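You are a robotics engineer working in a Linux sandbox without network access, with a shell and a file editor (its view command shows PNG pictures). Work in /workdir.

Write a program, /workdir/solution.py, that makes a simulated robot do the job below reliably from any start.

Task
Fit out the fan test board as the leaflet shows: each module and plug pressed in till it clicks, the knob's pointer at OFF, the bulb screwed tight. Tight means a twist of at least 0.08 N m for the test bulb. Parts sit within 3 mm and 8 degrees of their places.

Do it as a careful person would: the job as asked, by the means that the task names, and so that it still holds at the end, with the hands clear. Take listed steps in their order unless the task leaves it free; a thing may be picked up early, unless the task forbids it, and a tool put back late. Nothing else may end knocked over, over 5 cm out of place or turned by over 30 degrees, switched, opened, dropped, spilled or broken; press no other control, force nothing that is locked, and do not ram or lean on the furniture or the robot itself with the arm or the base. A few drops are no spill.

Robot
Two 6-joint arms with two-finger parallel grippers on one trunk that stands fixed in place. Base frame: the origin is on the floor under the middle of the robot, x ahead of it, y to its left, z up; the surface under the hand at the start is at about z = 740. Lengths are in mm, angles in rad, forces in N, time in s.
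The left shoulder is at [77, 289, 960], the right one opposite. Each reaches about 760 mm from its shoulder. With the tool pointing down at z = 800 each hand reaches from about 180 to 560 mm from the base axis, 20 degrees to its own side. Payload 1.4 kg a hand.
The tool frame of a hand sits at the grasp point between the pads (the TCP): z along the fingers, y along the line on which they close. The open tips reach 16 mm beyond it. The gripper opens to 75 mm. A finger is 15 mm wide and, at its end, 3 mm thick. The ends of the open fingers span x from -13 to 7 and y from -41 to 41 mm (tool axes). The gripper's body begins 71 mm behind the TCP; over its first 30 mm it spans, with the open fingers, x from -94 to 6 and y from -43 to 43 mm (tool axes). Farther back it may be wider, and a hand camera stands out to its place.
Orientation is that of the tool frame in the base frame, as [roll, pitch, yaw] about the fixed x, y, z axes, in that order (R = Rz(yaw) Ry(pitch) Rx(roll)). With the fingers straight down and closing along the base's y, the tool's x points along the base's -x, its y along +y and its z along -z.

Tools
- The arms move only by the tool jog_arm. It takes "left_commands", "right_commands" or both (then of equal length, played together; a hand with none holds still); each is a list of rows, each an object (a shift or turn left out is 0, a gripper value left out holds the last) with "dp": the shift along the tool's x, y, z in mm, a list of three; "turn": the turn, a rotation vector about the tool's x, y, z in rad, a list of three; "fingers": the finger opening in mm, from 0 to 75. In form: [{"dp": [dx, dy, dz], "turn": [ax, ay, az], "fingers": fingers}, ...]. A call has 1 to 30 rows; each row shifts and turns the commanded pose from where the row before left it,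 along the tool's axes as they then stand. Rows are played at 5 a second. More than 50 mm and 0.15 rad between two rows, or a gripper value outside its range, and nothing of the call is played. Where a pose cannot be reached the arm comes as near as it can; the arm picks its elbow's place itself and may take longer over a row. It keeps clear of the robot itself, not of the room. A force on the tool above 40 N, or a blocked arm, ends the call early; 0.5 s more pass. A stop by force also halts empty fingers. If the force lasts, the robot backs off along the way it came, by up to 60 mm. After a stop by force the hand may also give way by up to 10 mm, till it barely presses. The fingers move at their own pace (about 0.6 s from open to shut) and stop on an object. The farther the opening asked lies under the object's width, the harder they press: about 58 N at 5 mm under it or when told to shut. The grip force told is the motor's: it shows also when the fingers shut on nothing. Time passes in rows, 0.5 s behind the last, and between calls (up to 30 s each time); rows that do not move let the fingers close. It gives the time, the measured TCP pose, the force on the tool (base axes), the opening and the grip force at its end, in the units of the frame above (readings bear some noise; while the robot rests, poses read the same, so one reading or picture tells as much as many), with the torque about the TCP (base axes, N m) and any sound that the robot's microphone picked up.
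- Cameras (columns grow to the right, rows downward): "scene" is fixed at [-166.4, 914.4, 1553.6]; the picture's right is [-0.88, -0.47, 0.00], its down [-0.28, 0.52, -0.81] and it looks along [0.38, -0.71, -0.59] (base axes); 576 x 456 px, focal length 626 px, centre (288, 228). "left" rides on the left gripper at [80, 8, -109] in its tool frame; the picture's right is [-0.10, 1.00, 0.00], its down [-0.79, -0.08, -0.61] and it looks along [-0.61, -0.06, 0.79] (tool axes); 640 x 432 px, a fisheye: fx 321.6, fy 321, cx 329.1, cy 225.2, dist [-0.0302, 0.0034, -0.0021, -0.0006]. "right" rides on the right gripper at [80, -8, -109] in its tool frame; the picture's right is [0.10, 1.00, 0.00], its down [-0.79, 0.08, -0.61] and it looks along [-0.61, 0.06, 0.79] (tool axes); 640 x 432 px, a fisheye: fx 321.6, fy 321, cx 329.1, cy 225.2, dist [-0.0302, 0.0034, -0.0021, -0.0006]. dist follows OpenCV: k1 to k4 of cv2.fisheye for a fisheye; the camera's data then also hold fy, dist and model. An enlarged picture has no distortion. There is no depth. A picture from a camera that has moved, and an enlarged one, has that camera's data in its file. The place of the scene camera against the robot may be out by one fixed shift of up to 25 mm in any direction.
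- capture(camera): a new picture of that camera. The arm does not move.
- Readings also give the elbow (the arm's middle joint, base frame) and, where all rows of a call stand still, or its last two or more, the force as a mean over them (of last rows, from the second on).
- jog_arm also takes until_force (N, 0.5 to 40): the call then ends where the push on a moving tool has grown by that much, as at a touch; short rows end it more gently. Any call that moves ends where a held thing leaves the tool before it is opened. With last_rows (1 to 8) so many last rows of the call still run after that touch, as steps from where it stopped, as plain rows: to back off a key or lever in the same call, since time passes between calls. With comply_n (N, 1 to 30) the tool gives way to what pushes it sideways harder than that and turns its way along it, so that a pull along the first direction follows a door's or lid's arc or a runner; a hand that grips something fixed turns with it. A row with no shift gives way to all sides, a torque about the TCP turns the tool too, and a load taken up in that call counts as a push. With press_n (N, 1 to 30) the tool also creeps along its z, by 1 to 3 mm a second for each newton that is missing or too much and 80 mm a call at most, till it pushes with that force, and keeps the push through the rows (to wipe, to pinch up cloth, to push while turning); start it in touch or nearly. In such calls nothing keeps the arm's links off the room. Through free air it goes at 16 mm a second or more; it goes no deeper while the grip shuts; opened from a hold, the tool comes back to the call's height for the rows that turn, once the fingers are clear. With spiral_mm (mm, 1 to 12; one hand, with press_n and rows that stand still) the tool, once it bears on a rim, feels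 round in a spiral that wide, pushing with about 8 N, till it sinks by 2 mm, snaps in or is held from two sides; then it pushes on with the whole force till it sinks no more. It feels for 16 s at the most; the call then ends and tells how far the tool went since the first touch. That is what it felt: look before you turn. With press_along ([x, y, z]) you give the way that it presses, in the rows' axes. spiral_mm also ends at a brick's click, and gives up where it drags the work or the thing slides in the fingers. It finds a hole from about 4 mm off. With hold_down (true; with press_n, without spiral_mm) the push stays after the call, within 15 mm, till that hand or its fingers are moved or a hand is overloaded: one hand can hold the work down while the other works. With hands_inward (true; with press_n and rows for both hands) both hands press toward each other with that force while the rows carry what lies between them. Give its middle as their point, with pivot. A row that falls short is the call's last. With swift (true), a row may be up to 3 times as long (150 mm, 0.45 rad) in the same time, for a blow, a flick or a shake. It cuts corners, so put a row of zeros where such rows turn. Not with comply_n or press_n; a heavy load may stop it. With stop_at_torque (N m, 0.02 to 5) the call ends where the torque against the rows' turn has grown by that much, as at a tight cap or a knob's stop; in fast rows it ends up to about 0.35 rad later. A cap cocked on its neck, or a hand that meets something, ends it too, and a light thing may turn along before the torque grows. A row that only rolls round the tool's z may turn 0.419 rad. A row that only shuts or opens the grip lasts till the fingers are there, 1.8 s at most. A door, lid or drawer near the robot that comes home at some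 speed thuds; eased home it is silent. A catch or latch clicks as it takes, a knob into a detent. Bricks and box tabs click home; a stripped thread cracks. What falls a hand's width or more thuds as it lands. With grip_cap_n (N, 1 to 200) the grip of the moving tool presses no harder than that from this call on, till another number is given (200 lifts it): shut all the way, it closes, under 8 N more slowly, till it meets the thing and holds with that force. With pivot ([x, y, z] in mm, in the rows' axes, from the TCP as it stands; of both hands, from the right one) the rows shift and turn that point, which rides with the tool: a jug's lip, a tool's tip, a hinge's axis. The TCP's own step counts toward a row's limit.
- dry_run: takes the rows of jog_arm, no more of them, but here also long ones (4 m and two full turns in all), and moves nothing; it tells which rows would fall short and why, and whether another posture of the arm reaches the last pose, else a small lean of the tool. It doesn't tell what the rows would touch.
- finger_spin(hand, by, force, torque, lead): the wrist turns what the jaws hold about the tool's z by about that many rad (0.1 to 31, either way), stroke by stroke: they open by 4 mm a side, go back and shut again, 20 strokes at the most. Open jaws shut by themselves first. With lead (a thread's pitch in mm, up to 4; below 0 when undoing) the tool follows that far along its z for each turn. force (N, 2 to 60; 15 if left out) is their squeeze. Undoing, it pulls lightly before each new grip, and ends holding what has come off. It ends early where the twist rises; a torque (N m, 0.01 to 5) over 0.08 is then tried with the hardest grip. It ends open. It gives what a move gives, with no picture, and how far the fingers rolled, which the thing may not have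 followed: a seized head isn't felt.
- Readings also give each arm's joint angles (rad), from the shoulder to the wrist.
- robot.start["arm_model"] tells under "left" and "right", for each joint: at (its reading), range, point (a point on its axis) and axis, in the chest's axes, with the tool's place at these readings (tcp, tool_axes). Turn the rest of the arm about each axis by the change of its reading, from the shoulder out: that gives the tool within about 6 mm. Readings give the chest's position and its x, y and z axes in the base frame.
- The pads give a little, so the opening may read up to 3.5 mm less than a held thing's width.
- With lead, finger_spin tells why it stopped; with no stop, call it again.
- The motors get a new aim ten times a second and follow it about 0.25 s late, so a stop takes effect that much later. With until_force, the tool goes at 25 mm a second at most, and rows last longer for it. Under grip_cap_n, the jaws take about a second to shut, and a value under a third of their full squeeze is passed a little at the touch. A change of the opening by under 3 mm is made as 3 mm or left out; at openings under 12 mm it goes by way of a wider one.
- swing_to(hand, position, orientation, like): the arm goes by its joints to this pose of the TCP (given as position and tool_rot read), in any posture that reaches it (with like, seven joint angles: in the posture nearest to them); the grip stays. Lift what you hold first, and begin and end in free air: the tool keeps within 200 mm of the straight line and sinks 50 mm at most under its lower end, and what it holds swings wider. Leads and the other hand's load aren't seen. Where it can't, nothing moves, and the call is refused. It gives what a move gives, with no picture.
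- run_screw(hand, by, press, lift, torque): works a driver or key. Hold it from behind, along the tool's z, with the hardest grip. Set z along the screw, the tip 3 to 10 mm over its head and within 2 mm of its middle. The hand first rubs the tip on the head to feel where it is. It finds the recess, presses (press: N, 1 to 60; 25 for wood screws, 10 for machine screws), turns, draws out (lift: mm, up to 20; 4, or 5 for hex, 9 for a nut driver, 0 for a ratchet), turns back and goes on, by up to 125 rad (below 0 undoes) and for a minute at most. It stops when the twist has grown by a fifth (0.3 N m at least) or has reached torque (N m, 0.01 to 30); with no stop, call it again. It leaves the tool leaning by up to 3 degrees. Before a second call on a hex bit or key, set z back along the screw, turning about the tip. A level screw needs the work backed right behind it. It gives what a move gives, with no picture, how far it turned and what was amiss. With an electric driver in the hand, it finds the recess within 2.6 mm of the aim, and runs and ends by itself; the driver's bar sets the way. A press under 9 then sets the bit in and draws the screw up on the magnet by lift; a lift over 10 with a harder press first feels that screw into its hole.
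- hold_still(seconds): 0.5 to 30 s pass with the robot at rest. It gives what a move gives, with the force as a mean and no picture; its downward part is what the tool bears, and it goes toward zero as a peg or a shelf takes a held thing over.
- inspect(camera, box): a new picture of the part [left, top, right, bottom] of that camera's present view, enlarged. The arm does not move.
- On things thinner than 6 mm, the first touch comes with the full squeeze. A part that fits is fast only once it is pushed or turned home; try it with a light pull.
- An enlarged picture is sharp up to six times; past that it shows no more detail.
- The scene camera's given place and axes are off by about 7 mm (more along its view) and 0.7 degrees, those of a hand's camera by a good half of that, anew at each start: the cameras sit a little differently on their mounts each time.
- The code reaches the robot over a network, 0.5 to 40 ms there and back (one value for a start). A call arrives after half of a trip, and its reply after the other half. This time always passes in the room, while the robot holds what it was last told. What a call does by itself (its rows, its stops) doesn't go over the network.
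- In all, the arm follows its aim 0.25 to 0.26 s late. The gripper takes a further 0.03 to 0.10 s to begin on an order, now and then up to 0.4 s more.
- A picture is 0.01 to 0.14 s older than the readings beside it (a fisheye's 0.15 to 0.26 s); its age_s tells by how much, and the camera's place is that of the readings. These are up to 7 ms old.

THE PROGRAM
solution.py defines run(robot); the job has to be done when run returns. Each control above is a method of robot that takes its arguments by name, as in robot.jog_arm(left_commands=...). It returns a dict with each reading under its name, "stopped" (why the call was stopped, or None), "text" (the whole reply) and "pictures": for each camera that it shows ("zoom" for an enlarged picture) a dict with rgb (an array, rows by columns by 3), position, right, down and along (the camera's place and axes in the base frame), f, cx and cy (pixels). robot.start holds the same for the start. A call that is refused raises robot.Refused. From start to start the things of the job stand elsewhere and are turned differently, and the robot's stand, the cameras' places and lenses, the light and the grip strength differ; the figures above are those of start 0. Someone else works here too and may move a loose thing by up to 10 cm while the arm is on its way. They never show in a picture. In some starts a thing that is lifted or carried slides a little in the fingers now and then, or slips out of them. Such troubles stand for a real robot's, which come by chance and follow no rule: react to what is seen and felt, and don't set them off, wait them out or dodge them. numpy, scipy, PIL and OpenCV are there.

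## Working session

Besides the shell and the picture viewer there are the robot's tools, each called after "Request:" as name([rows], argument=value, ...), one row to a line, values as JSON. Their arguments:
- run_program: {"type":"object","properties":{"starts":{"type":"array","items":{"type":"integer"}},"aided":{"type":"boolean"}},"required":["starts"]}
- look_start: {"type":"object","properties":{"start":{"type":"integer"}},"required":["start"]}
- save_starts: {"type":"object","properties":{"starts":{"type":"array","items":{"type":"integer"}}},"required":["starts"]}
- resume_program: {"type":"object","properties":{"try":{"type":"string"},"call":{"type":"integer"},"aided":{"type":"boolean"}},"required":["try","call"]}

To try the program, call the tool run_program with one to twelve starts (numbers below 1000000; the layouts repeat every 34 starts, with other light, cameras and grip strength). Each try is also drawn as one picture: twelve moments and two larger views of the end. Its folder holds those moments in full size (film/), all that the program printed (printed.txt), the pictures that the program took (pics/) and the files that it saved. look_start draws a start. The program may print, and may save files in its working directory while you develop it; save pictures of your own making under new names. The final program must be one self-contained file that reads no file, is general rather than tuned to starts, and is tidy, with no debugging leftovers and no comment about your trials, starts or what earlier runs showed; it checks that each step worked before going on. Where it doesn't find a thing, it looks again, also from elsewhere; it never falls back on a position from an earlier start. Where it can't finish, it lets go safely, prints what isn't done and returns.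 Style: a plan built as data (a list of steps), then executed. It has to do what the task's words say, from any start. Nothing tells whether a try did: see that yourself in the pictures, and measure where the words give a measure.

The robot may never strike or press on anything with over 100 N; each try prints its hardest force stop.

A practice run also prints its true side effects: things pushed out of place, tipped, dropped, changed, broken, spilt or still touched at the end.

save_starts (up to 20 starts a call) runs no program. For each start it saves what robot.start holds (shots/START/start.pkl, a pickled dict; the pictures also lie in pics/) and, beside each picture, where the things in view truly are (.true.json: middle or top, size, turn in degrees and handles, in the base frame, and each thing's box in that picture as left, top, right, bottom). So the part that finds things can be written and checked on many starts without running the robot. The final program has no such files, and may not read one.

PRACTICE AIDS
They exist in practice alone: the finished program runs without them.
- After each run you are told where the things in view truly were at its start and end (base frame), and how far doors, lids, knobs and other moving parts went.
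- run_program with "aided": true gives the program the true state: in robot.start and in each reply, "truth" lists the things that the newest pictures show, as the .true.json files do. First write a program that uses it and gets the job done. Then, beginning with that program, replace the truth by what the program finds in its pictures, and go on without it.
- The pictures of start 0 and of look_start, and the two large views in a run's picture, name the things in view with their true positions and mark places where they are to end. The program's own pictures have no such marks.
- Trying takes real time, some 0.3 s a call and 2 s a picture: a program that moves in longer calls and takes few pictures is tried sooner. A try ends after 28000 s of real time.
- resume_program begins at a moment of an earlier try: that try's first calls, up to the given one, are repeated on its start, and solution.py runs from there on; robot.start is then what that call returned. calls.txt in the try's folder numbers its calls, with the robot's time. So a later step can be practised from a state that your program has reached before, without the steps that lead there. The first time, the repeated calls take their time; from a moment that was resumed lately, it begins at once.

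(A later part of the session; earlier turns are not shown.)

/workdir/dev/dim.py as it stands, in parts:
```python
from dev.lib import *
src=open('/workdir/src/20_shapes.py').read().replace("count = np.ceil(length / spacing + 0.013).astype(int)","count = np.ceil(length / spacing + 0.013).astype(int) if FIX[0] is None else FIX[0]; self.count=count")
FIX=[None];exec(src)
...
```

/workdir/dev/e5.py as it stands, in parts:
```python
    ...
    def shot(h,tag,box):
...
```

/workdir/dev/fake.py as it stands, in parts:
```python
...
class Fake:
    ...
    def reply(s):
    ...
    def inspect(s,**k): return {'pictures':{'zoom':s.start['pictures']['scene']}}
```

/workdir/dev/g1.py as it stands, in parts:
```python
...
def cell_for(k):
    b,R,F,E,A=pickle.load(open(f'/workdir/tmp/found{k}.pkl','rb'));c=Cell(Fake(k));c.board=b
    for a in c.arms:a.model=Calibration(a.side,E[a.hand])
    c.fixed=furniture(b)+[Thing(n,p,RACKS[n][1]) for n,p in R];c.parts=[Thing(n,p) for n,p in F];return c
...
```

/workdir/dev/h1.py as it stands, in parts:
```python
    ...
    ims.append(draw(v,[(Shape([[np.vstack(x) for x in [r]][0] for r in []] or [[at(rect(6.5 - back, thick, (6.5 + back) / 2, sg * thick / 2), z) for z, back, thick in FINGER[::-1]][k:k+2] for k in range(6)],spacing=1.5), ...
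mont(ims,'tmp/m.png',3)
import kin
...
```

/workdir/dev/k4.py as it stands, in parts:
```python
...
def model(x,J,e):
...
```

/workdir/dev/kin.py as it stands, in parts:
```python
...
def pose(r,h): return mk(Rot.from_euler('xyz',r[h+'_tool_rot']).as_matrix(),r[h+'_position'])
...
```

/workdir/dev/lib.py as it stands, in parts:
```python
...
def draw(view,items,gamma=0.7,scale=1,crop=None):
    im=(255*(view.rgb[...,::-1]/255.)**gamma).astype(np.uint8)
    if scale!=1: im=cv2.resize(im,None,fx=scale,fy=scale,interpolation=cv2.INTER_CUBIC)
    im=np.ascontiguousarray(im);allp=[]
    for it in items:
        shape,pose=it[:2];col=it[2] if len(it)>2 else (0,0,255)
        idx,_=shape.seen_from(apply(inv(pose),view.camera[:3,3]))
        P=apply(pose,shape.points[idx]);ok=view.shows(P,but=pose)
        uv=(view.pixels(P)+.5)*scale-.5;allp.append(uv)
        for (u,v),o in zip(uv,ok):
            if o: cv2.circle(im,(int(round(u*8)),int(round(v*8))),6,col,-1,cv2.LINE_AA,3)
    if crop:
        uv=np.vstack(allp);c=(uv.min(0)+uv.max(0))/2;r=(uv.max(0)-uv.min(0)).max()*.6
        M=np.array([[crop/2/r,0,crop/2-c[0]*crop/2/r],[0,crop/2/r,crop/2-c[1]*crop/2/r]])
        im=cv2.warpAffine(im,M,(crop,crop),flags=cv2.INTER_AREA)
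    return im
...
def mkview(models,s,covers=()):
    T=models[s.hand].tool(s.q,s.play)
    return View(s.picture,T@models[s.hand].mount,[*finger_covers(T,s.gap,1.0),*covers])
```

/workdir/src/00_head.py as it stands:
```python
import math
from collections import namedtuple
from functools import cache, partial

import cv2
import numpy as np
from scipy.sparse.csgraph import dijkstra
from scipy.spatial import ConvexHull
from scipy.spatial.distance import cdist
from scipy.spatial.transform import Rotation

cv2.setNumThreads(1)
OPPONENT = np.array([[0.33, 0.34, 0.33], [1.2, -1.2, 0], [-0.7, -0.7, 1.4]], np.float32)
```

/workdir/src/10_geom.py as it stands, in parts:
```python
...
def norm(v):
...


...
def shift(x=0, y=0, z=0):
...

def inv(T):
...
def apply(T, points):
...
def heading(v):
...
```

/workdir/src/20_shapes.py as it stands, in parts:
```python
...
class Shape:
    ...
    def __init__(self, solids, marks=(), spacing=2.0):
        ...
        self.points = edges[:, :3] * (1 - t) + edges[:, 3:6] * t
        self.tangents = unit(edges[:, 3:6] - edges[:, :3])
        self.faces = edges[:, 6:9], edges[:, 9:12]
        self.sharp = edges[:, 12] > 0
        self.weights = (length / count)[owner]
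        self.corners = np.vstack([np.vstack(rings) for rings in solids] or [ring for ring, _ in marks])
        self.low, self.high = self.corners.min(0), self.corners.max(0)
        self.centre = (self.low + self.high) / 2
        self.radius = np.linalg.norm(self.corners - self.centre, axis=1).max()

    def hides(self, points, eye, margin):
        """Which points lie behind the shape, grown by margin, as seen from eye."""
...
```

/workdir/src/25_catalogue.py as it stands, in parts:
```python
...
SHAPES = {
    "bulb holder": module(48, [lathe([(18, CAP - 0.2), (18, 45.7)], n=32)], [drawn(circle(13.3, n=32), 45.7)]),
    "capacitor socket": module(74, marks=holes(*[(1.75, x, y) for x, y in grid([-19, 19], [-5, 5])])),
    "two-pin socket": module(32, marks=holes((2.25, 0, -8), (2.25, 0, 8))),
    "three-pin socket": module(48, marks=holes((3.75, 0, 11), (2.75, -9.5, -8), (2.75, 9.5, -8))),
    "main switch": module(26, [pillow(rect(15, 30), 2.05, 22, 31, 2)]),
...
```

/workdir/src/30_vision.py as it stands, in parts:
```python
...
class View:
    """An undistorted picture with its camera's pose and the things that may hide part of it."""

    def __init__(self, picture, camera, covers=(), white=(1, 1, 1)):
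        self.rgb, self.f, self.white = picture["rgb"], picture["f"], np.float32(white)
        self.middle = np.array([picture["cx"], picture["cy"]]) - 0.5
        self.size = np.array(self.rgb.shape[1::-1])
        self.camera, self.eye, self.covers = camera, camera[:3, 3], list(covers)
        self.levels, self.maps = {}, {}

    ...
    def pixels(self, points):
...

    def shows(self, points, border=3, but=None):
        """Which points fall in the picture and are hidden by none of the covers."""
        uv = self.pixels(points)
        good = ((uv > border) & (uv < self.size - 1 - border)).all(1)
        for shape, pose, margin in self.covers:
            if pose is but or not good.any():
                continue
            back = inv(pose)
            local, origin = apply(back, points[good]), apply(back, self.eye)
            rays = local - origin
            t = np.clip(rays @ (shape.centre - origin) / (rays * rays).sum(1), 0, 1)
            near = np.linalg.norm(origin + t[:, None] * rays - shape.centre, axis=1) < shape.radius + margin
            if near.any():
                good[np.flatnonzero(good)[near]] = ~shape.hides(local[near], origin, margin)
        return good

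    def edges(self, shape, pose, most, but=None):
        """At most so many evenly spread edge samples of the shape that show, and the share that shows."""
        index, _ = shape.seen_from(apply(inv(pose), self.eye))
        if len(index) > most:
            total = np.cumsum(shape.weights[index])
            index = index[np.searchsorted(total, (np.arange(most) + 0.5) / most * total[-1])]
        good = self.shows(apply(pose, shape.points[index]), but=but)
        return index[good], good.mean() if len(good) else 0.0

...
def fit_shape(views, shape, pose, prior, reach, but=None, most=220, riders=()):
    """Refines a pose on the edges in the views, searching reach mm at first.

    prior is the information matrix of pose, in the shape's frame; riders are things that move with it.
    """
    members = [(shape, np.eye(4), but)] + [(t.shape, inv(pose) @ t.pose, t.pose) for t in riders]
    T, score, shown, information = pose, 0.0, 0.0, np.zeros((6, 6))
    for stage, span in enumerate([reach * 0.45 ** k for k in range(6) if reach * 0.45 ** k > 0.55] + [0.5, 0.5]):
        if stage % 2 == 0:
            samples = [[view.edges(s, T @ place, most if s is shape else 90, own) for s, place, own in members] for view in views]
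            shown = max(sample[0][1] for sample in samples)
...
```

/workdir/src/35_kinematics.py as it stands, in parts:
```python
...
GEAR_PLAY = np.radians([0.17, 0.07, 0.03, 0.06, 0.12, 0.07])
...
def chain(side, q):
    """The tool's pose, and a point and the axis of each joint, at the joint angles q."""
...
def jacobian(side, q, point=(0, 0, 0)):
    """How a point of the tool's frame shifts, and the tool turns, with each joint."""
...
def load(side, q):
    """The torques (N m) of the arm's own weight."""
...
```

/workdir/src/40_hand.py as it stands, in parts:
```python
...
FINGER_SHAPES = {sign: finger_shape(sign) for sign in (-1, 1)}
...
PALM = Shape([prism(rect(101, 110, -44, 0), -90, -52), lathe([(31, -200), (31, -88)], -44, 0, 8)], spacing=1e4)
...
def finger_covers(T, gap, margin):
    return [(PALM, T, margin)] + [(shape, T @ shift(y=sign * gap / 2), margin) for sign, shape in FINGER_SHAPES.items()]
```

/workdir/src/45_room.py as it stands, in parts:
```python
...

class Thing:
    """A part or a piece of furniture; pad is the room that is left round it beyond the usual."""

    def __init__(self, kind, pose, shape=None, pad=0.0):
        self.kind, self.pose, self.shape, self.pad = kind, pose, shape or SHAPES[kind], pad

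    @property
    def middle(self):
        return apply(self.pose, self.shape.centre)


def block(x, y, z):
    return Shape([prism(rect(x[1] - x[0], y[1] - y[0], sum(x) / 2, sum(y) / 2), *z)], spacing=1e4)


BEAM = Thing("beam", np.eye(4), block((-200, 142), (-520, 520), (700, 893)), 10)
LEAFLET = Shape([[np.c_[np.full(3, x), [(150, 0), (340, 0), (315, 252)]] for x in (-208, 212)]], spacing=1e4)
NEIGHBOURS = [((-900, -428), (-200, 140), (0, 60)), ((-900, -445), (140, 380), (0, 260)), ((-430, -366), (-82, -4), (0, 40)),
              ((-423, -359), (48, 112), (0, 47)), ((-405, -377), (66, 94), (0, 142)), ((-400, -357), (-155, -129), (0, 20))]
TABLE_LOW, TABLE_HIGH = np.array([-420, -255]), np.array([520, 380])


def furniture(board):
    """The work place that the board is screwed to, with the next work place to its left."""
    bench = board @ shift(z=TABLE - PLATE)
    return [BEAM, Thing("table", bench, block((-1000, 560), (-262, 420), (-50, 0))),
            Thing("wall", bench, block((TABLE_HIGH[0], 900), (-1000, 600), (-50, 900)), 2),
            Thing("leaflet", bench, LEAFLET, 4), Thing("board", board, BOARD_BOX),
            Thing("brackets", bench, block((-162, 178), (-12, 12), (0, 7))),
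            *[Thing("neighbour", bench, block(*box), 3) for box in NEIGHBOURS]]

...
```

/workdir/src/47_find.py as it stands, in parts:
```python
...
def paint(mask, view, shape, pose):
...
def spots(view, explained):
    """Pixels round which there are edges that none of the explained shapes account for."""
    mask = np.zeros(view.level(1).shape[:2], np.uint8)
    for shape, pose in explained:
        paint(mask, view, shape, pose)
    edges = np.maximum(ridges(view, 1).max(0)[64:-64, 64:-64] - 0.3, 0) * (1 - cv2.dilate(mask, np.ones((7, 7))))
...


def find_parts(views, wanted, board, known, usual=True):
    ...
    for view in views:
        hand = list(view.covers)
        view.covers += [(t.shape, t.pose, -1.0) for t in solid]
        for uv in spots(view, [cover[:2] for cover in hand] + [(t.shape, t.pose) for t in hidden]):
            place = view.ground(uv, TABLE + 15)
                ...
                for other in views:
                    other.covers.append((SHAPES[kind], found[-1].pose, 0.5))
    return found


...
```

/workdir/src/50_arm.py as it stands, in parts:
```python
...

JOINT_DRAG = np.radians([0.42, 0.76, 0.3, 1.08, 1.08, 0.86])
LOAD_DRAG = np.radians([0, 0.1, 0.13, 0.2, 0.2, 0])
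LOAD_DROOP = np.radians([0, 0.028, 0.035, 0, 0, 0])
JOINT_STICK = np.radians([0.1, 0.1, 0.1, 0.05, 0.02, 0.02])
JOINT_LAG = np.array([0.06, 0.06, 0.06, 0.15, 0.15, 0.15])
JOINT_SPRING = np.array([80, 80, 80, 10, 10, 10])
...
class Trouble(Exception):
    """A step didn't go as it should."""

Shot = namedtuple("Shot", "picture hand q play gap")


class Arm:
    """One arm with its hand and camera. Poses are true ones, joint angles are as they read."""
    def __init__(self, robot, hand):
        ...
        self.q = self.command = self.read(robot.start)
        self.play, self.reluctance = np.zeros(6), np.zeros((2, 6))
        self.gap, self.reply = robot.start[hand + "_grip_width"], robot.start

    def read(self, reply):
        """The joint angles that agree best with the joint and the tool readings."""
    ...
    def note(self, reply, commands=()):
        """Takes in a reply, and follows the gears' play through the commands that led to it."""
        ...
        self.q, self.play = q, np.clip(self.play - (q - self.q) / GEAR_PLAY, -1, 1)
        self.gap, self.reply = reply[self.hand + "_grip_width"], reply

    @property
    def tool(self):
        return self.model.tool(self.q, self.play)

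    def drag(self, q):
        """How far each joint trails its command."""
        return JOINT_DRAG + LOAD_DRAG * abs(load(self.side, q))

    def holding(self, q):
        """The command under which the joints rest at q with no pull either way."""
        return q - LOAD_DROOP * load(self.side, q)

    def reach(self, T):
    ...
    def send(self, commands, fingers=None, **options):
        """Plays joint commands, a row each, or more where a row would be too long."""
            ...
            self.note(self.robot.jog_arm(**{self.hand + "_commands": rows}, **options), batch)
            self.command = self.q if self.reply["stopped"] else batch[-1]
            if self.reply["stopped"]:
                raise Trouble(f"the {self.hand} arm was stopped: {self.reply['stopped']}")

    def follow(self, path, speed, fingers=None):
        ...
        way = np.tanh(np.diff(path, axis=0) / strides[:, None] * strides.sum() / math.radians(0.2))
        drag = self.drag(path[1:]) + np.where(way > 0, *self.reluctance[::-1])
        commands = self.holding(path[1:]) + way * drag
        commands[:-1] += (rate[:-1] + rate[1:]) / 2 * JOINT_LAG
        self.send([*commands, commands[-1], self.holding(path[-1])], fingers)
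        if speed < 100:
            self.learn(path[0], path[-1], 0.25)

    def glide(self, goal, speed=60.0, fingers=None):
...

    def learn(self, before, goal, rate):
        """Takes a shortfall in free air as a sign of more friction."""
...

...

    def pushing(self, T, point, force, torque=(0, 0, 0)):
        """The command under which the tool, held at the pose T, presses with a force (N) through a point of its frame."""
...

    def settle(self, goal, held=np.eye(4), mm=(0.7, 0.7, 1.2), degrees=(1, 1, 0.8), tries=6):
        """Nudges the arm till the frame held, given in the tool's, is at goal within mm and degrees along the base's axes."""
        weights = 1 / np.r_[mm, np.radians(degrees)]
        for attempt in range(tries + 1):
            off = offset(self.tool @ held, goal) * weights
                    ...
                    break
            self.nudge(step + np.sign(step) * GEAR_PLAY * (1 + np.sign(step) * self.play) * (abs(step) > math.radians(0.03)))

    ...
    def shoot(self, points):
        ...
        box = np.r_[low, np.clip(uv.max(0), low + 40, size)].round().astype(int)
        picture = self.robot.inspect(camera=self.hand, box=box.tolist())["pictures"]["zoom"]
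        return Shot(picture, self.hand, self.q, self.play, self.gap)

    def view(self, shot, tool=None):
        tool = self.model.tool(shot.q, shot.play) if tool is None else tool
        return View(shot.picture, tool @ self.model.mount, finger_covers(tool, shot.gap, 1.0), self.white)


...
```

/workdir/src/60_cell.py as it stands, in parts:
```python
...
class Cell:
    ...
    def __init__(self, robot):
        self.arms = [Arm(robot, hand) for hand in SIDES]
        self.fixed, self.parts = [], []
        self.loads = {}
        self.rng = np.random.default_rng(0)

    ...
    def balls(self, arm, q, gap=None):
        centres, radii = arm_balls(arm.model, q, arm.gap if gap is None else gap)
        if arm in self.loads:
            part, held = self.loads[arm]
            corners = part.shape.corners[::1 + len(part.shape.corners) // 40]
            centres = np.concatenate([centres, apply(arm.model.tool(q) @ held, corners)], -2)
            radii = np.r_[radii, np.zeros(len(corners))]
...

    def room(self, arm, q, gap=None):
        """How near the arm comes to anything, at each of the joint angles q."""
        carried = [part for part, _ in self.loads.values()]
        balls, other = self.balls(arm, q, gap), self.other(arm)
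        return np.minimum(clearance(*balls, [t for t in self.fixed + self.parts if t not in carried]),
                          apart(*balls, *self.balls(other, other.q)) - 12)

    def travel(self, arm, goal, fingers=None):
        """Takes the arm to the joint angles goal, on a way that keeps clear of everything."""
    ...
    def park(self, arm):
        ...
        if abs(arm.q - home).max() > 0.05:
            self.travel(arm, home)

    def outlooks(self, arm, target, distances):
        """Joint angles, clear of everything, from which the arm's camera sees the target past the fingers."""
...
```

Request:
run_program(starts=[0])

```text
start 0: the program ran to its end; ended at 143 s after 90 calls; force stops 0; side effects: none; picture: runs/013_start0/film.png
truly, at the start (base frame, mm): bulb holder middle [396.0, 208.0, 763.0], turned 97.0 degrees; capacitor socket middle [493.0, 232.0, 753.0], turned -9.0 degrees; two-pin socket middle [273.0, -26.0, 753.0], turned 34.0 degrees; three-pin socket middle [431.0, 306.0, 753.0], turned -176.0 degrees; main switch middle [283.0, -263.0, 755.0], turned 77.0 degrees; fuse base middle [336.0, 344.0, 753.0], turned 127.0 degrees; pilot lamp middle [325.0, -97.0, 756.0], turned 121.0 degrees; rocker switch middle [257.0, 113.0, 755.0], turned -120.0 degrees; rocker switch middle [338.0, -16.0, 755.0], turned -3.0 degrees; rocker switch middle [488.0, -434.0, 755.0], turned -154.0 degrees; fan regulator middle [331.0, 275.0, 759.0], turned 83.0 degrees; test bulb middle [576.0, -79.0, 776.0], turned 157.0 degrees; fuse carrier middle [373.0, 53.0, 749.0], turned 16.0 degrees; regulator knob middle [384.0, -45.0, 749.0], turned 88.0 degrees; test capacitor middle [566.0, 36.0, 752.0], turned -28.0 degrees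; test capacitor middle [416.0, -320.0, 766.0], turned 1.0 degrees
truly, at the end (base frame, mm): bulb holder middle [396.0, 208.0, 763.0], turned 97.0 degrees; capacitor socket middle [493.0, 232.0, 753.0], turned -9.0 degrees; two-pin socket middle [273.0, -26.0, 753.0], turned 34.0 degrees; three-pin socket middle [431.0, 306.0, 753.0], turned -176.0 degrees; main switch middle [283.0, -263.0, 755.0], turned 77.0 degrees; fuse base middle [336.0, 344.0, 753.0], turned 127.0 degrees; pilot lamp middle [325.0, -97.0, 756.0], turned 121.0 degrees; rocker switch middle [257.0, 113.0, 755.0], turned -120.0 degrees; rocker switch middle [338.0, -16.0, 755.0], turned -3.0 degrees; rocker switch middle [488.0, -434.0, 755.0], turned -154.0 degrees; fan regulator middle [331.0, 275.0, 759.0], turned 83.0 degrees; test bulb middle [576.0, -79.0, 776.0], turned 157.0 degrees; fuse carrier middle [373.0, 53.0, 749.0], turned 16.0 degrees; regulator knob middle [384.0, -45.0, 749.0], turned 88.0 degrees; test capacitor middle [566.0, 36.0, 752.0], turned -28.0 degrees; test capacitor middle [416.0, -320.0, 766.0], turned 1.0 degrees
 mid [-0.02 -0.2  -0.23  0.09 -0.04  0.03] half [0.42 1.17 0.9  1.22 1.27 1.08] q [ 17.  16. 106.  61.  89.  16.] load [7.38 5.02]
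 mid [ 0.03 -0.34 -0.24  0.07  0.08  0.09] half [0.41 1.78 0.83 1.45 1.2  0.93] q [ 30.  46.  61.  51. 101.  27.] load [12.19  5.89]
sync 0.7999999999999972 [ 0.01  0.   -0.   -0.   -0.    0.  ] None 
 mid [ 0.02 -0.12 -0.16 -0.04 -0.04 -0.07] half [0.42 1.23 0.97 1.16 1.19 0.98] q [ 17.  16. 105.  61.  89.  16.] load [7.4  5.04]
 mid [ 0.08 -0.38 -0.14 -0.15  0.09  0.12] half [0.39 2.03 1.3  1.06 1.22 0.86] q [ 30.  46.  61.  51. 101.  27.] load [12.21  5.89]
j 2 rows 1 1 2.2:0.02 2.5:0.00 2.8:0.00 3.1:0.00 3.4:0.17 3.7:0.30 4.0:0.52
j 2 rows 1 -1 2.2:-0.00 2.5:0.01 2.8:-0.00 3.1:0.08 3.4:0.02 3.7:0.40 4.0:0.29
j 2 rows 2 1 2.2:0.19 2.5:0.33 2.8:0.92
j 2 rows 2 -1 2.2:0.03 2.5:0.16 2.8:0.23 3.1:1.08
j 3 rows 1 1 1.0:0.02 1.3:0.00 1.6:-0.00 1.9:0.12 2.2:0.16 2.5:0.34 2.8:0.71
j 3 rows 1 -1 1.0:-0.00 1.3:0.00 1.6:0.01 1.9:0.12 2.2:0.97
j 3 rows 2 1 1.0:0.03 1.3:0.11 1.6:-0.01 1.9:0.81 2.2:1.17
j 3 rows 2 -1 1.0:-0.00 1.3:0.00 1.6:0.73 1.9:1.19
glide 15 6 [-0.02  0.06  1.5  -0.03 -0.05 -0.  ] [-0.   -0.14 -0.1   0.12  0.09  0.05] [-0.17 -0.08  1.04 -1.09 -0.02 -0.01]
glide 15 15 [ 0.26 -0.04  2.24 -0.15 -0.24  0.01] [ 0.04 -0.26  0.15 -0.16  0.09  0.07] [-0.11  0.1   3.03 -3.38 -0.03  0.02]
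glide 30 6 [-0.47  0.34 -0.06  0.03  0.05  0.  ] [ 0.08 -0.03  0.21 -0.09  0.11  0.06] [-0.08 -0.    1.43 -1.43 -0.01  0.01]
glide 30 15 [-0.19  0.25  0.33  0.02  0.03  0.  ] [0.08 0.02 0.04 0.01 0.09 0.03] [-0.01  0.28  2.91 -3.21 -0.01 -0.  ]
glide 60 6 [-0.13  0.13  1.19  0.02  0.04  0.  ] [-0.02  0.05 -0.21  0.24  0.08  0.06] [-0.18  0.08  1.01 -1.1  -0.04 -0.  ]
glide 60 15 [ 0.26 -0.03  1.46 -0.07 -0.12 -0.  ] [-0.04 -0.07 -0.02 -0.02  0.07  0.04] [-0.19  0.3   2.78 -3.21 -0.03  0.01]
 mid [ 0.02 -0.35 -0.17 -0.13  0.04 -0.09] half [0.4  1.88 1.06 1.24 1.14 0.92] q [ 30.  47.  64.  48. 101.  27.] load [12.24  5.86]
cpu 0.667716769
```

```bash
cd /workdir
cat > dev/r1.py <<'EOF'
from dev.lib import *
im=np.full((700,1000,3),255,np.uint8);P=[]
def px(p): return int(p[0]+450),int(400-p[1])
for k in (0,1,5,6,7,8,9,10,12,15,18):
    b,R,F,E,A=pickle.load(open(f'tmp/found{k}.pkl','rb'));print(k,b[:2,3].round(),np.degrees(heading(b[:3,0])).round(1),end='; ')
    for n,p in F:
        m=apply(inv(b)@p,SHAPES[n].centre);P.append(m);cv2.putText(im,n[:2]+('' if p[2,2]>.95 else '_'),px(m),0,.35,(200,0,0) if p[2,2]>.95 else (0,0,220))
cv2.rectangle(im,px((-141,-74)),px((157,72)),0);cv2.rectangle(im,px((-208,150)),px((212,340)),0);cv2.rectangle(im,px((202,-57)),px((368,-3)),0);cv2.rectangle(im,px((210,30)),px((360,90)),0);cv2.rectangle(im,px((-420,-255)),px((520,380)),0)
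print(np.min(P,0),np.max(P,0));cv2.imwrite('tmp/m.png',im)
EOF
python3 -m dev.r1
```

```text
0 [478.  24.] -90.5; 1 [518. -27.] -90.5; 5 [460.  77.] -89.7; 6 [480. -17.] -89.6; 7 [577.  34.] -89.1; 8 [476.  30.] -90.0; 9 [476.  83.] -89.0; 10 [524.  85.] -89.4; 12 [521. -19.] -89.4; 15 [578.  29.] -90.0; 18 [474.   7.] -92.6; [-314.56 -245.69  -33.87] [466.96 272.91   4.8 ]
```

View /workdir/tmp/m.png

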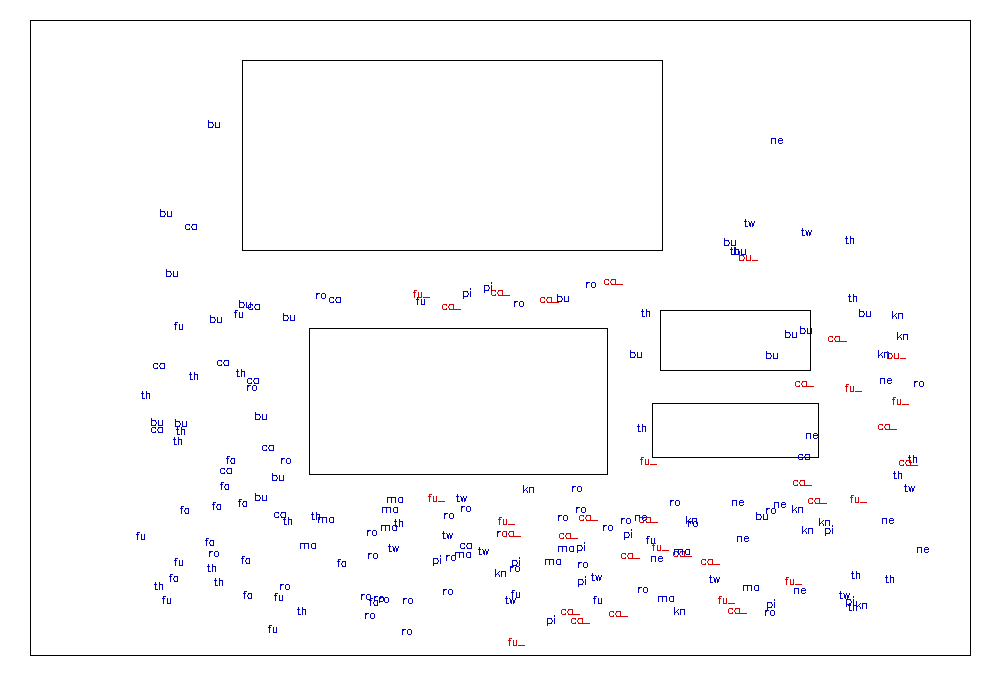

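```bash
cd /workdir && ./snap.sh pre_skills >/dev/null; python3 - <<'EOF'
import re
def sub(f,a,b,n=1):
    s=open(f).read();assert a in s,(f,a);open(f,'w').write(s.replace(a,b) if n==0 else s.replace(a,b,n))
# Thing moves to the shapes; covers become Things with margins
sub('src/45_room.py','''class Thing:
    """A part or a piece of furniture; pad is the room that is left round it beyond the usual."""

    def __init__(self, kind, pose, shape=None, pad=0.0):
        self.kind, self.pose, self.shape, self.pad = kind, pose, shape or SHAPES[kind], pad

    @property
    def middle(self):
        return apply(self.pose, self.shape.centre)


''','')
s=open('src/20_shapes.py').read().rstrip('\n')+'''


class Thing:
    """A part or a piece of furniture; pad is the room that is left round it beyond the usual."""

    def __init__(self, kind, pose, shape=None, pad=0.0):
        self.kind, self.pose, self.shape, self.pad = kind, pose, shape or SHAPES[kind], pad

    @property
    def middle(self):
        return apply(self.pose, self.shape.centre)


def unhidden(points, eye, covers, but=None):
    """Which points are hidden from eye by none of the covers: pairs of a thing and the margin round it."""
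    good = np.ones(len(points), bool)
    for thing, margin in covers:
        if thing is not but:
            back, shape = inv(thing.pose), thing.shape
            local, origin = apply(back, points), apply(back, eye)
            rays = local - origin
            t = np.clip(rays @ (shape.centre - origin) / (rays * rays).sum(1), 0, 1)
            near = good & (norm(origin + t[:, None] * rays - shape.centre) < shape.radius + margin)
            if near.any():
                good[near] = ~shape.hides(local[near], origin, margin)
    return good


'''
open('src/20_shapes.py','w').write(s)
s=open('src/30_vision.py').read()
a=s.index('    def shows(');b=s.index('    def edges(')
s=s[:a]+'''    def shows(self, points, but=None):
        """Which points fall in the picture and are hidden by nothing."""
        uv = self.pixels(points)
        return ((uv > 3) & (uv < self.size - 4)).all(1) & unhidden(points, self.eye, self.hand + self.covers, but)

    def move(self, motion):
        """Puts the camera and its hand elsewhere."""
        self.camera = motion @ self.camera
        self.eye = self.camera[:3, 3]
        for thing, _ in self.hand:
            thing.pose = motion @ thing.pose

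'''+s[b:]
s=s.replace('def __init__(self, picture, camera, covers=(), white=(1, 1, 1)):','def __init__(self, picture, camera, hand, white):')
s=s.replace('self.camera, self.eye, self.covers = camera, camera[:3, 3], list(covers)','self.camera, self.eye, self.hand, self.covers = camera, camera[:3, 3], hand, []')
s=s.replace('inv(pose) @ t.pose, t.pose) for t in riders','inv(pose) @ t.pose, t) for t in riders')
open('src/30_vision.py','w').write(s)
sub('src/40_hand.py','''    return [(PALM, T, margin)] + [(shape, T @ shift(y=sign * gap / 2), margin) for sign, shape in FINGER_SHAPES.items()]''',
'''    fingers = [Thing("finger", T @ shift(y=sign * gap / 2), shape) for sign, shape in FINGER_SHAPES.items()]
    return [(thing, margin) for thing in [Thing("palm", T, PALM), *fingers]]''')
sub('src/47_find.py','''        hand = list(view.covers)
        view.covers += [(t.shape, t.pose, -1.0) for t in solid]
        for uv in spots(view, [cover[:2] for cover in hand] + [(t.shape, t.pose) for t in hidden]):''','''        view.covers = [(t, -1.0) for t in solid]
        for uv in spots(view, [t for t, _ in view.hand] + hidden):''')
sub('src/47_find.py','''    for shape, pose in explained:
        paint(mask, view, shape, pose)''','''    for thing in explained:
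        paint(mask, view, thing.shape, thing.pose)''')
sub('src/47_find.py','none of the explained shapes','none of the explained things')
sub('src/47_find.py','other.covers.append((SHAPES[kind], found[-1].pose, 0.5))','other.covers.append((found[-1], 0.5))')
sub('dev/lib.py','ok=view.shows(P,but=pose)','ok=view.shows(P,but=it[3] if len(it)>3 else None)')
sub('dev/lib.py','''    return View(s.picture,T@models[s.hand].mount,[*finger_covers(T,s.gap,1.0),*covers])''','''    v=View(s.picture,T@models[s.hand].mount,finger_covers(T,s.gap,1.0),(1,1,1));v.covers=list(covers);return v''')

s=open('src/50_arm.py').read()
s=s.replace('''JOINT_DRAG = np.radians([0.42, 0.76, 0.3, 1.08, 1.08, 0.86])
LOAD_DRAG = np.radians([0, 0.1, 0.13, 0.2, 0.2, 0])''','''JOINT_DRAG = np.radians([0.42, 0.62, 0.3, 1.1, 1.1, 0.9])
LOAD_DRAG = np.radians([0, 0.105, 0.13, 0.2, 0.2, 0])''')
s=s.replace('np.radians([0.1, 0.1, 0.1, 0.05, 0.02, 0.02])','np.radians([0.1, 0.2, 0.15, 0.05, 0.02, 0.02])')
s=s.replace('''        self.play, self.reluctance = np.zeros(6), np.zeros((2, 6))
        self.gap, self.reply = robot.start[hand + "_grip_width"], robot.start
''','''        self.play, self.more_drag, self.more_droop = np.zeros((3, 6))
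        self.gap, self.reply = robot.start[hand + "_grip_width"], robot.start
        self.part, self.held, self.heard = None, np.eye(4), []
''')
s=s.replace('''        self.gap, self.reply = reply[self.hand + "_grip_width"], reply
''','''        self.gap, self.reply = reply[self.hand + "_grip_width"], reply
        if reply.get("heard"):
            self.heard.append(reply["heard"])
        if self.part:
            self.part.pose = self.tool @ self.held
''')
s=s.replace('''        return JOINT_DRAG + LOAD_DRAG * abs(load(self.side, q))''','''        return JOINT_DRAG + LOAD_DRAG * abs(load(self.side, q)) + self.more_drag''')
s=s.replace('''        return q - LOAD_DROOP * load(self.side, q)
''','''        weight = 8e-9 * self.part.shape.volume if self.part else 0
        return q - LOAD_DROOP * load(self.side, q) - self.more_droop + weight * jacobian(self.side, q, (0, 0, 20))[..., 2, :] / JOINT_SPRING
''')
s=s.replace('''            self.command = self.q if self.reply["stopped"] else batch[-1]
            if self.reply["stopped"]:
                raise Trouble(f"the {self.hand} arm was stopped: {self.reply['stopped']}")
''','''            self.command, stopped = batch[-1], self.reply["stopped"]
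            if stopped:
                self.anchor(self.holding(self.q))
                raise Trouble(f"the {self.hand} arm was stopped: {stopped}")

    def anchor(self, command):
        """Sets the robot's commanded pose, which rows only shift and turn, to a known one near by."""
        self.command, T = command, chain(self.side, command)[0]
        with suppress(self.robot.Refused):
            self.note(self.robot.swing_to(hand=self.hand, position=T[:3, 3].tolist(), like=np.insert(command, 2, 0).tolist(),
                                          orientation=Rotation.from_matrix(T[:3, :3]).as_euler("xyz").tolist()))
''')
s=s.replace('''        drag = self.drag(path[1:]) + np.where(way > 0, *self.reluctance[::-1])
        commands = self.holding(path[1:]) + way * drag
''','''        commands = self.holding(path[1:]) + way * self.drag(path[1:])
''')
s=s.replace('''        if speed < 100:
            self.learn(path[0], path[-1], 0.25)
''','''        if speed > 35:
            self.learn(way[-1] * (abs(way[-1]) > 0.9), path[-1], 0.2)
''')
a=s.index('    def learn(');b=s.index('    def pushing(')
s=s[:a]+'''    def learn(self, way, goal, rate):
        """Takes a shortfall in free air as a sign of more friction, or of a pull against that way."""
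        short = rate / 2 * np.clip(way * (goal - self.q), -0.006, 0.006)
        self.more_drag = np.clip(self.more_drag + short, -0.3 * JOINT_DRAG - 0.002, 0.4 * JOINT_DRAG + 0.002)
        self.more_droop = np.clip(self.more_droop - way * short, -0.005, 0.005)

    def nudge(self, step, boldness):
        """Turns the joints by small angles against their friction."""
        way, before = np.sign(step) * (abs(step) > math.radians(0.04)), self.q
        kick = self.holding(before) + way * (abs(step) + self.drag(before) + JOINT_STICK + boldness)
        self.send([kick, kick, kick, self.holding(before + step)])
        self.learn(way * [1, 0, 0, 1, 1, 1], before + step, 0.4)
        return (way * (self.q - before) < np.minimum(0.3 * abs(step), 0.002)) & (way != 0)

'''+s[b:]
s=s.replace('''        weights = 1 / np.r_[mm, np.radians(degrees)]
''','''        weights, boldness = 1 / np.r_[mm, np.radians(degrees)], np.zeros(6)
''')
s=s.replace('''            self.nudge(step + np.sign(step) * GEAR_PLAY * (1 + np.sign(step) * self.play) * (abs(step) > math.radians(0.03)))''',
'''            step += np.sign(step) * GEAR_PLAY * (1 + np.sign(step) * self.play) * (abs(step) > math.radians(0.03))
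            boldness = (boldness + np.maximum(JOINT_STICK, 0.0015)) * self.nudge(step, boldness)''')
s=s.replace('''        picture = self.robot.inspect(camera=self.hand, box=box.tolist())["pictures"]["zoom"]
        return Shot(picture, self.hand, self.q, self.play, self.gap)

    def view(self, shot, tool=None):
        tool = self.model.tool(shot.q, shot.play) if tool is None else tool
        return View(shot.picture, tool @ self.model.mount, finger_covers(tool, shot.gap, 1.0), self.white)
''','''        picture = self.robot.inspect(camera=self.hand, box=box.tolist())["pictures"]["zoom"]
        return View(picture, self.tool @ self.model.mount, finger_covers(self.tool, self.gap, 1.0), self.white)
''')
s=s.replace('''Shot = namedtuple("Shot", "picture hand q play gap")


''','')
open('src/50_arm.py','w').write(s)
sub('src/00_head.py','from functools','from contextlib import suppress\nfrom functools')
sub('src/20_shapes.py','''        self.radius = np.linalg.norm(self.corners - self.centre, axis=1).max()
''','''        self.radius = norm(self.corners - self.centre).max()
        self.volume = sum(ConvexHull(np.vstack(rings)).volume for rings in solids)
''')
s=open('src/60_cell.py').read()
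s=s.replace('''        self.fixed, self.parts = [], []
        self.loads = {}
''','''        self.board, self.fixed, self.parts, self.fitted = np.eye(4), [], [], []
''')
s=s.replace('''        if arm in self.loads:
            part, held = self.loads[arm]
            corners = part.shape.corners[::1 + len(part.shape.corners) // 40]
            centres = np.concatenate([centres, apply(arm.model.tool(q) @ held, corners)], -2)''','''        if arm.part:
            corners = arm.part.shape.corners[::1 + len(arm.part.shape.corners) // 40]
            centres = np.concatenate([centres, apply(arm.model.tool(q) @ arm.held, corners)], -2)''')
s=s.replace('''        carried = [part for part, _ in self.loads.values()]
''','')
s=s.replace('if t not in carried]','if t is not arm.part]')
s=s.replace('''            self.travel(arm, home)
''','''            self.travel(arm, home)
            arm.anchor(arm.command)
''')
open('src/60_cell.py','w').write(s)
EOF
cat >> dev/lib.py <<'EOF'
Shot=namedtuple("Shot","picture hand q play gap")
EOF
python3 -m dev.d3
```

```text
0 3.2s bulb m0.73 d4.1 dy0; capacitor m0.55 d1.3 dy0
1 2.2s 
5 2.4s pilot lamp m0.83 d4.1 dy-0; capacitor m0.63 d4.2 dy0
6 2.0s 
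7 2.0s 
8 3.1s capacitor m0.49 d0.7 dy0
9 3.0s capacitor socket m0.69 d5.8 dy0
10 2.7s three-pin plug 0.54 [ 493. -103.  758.]
12 2.8s bulb m0.82 d4.2 dy0
15 3.3s bulb m0.54 d4.9 dy0
18 2.4s 
```

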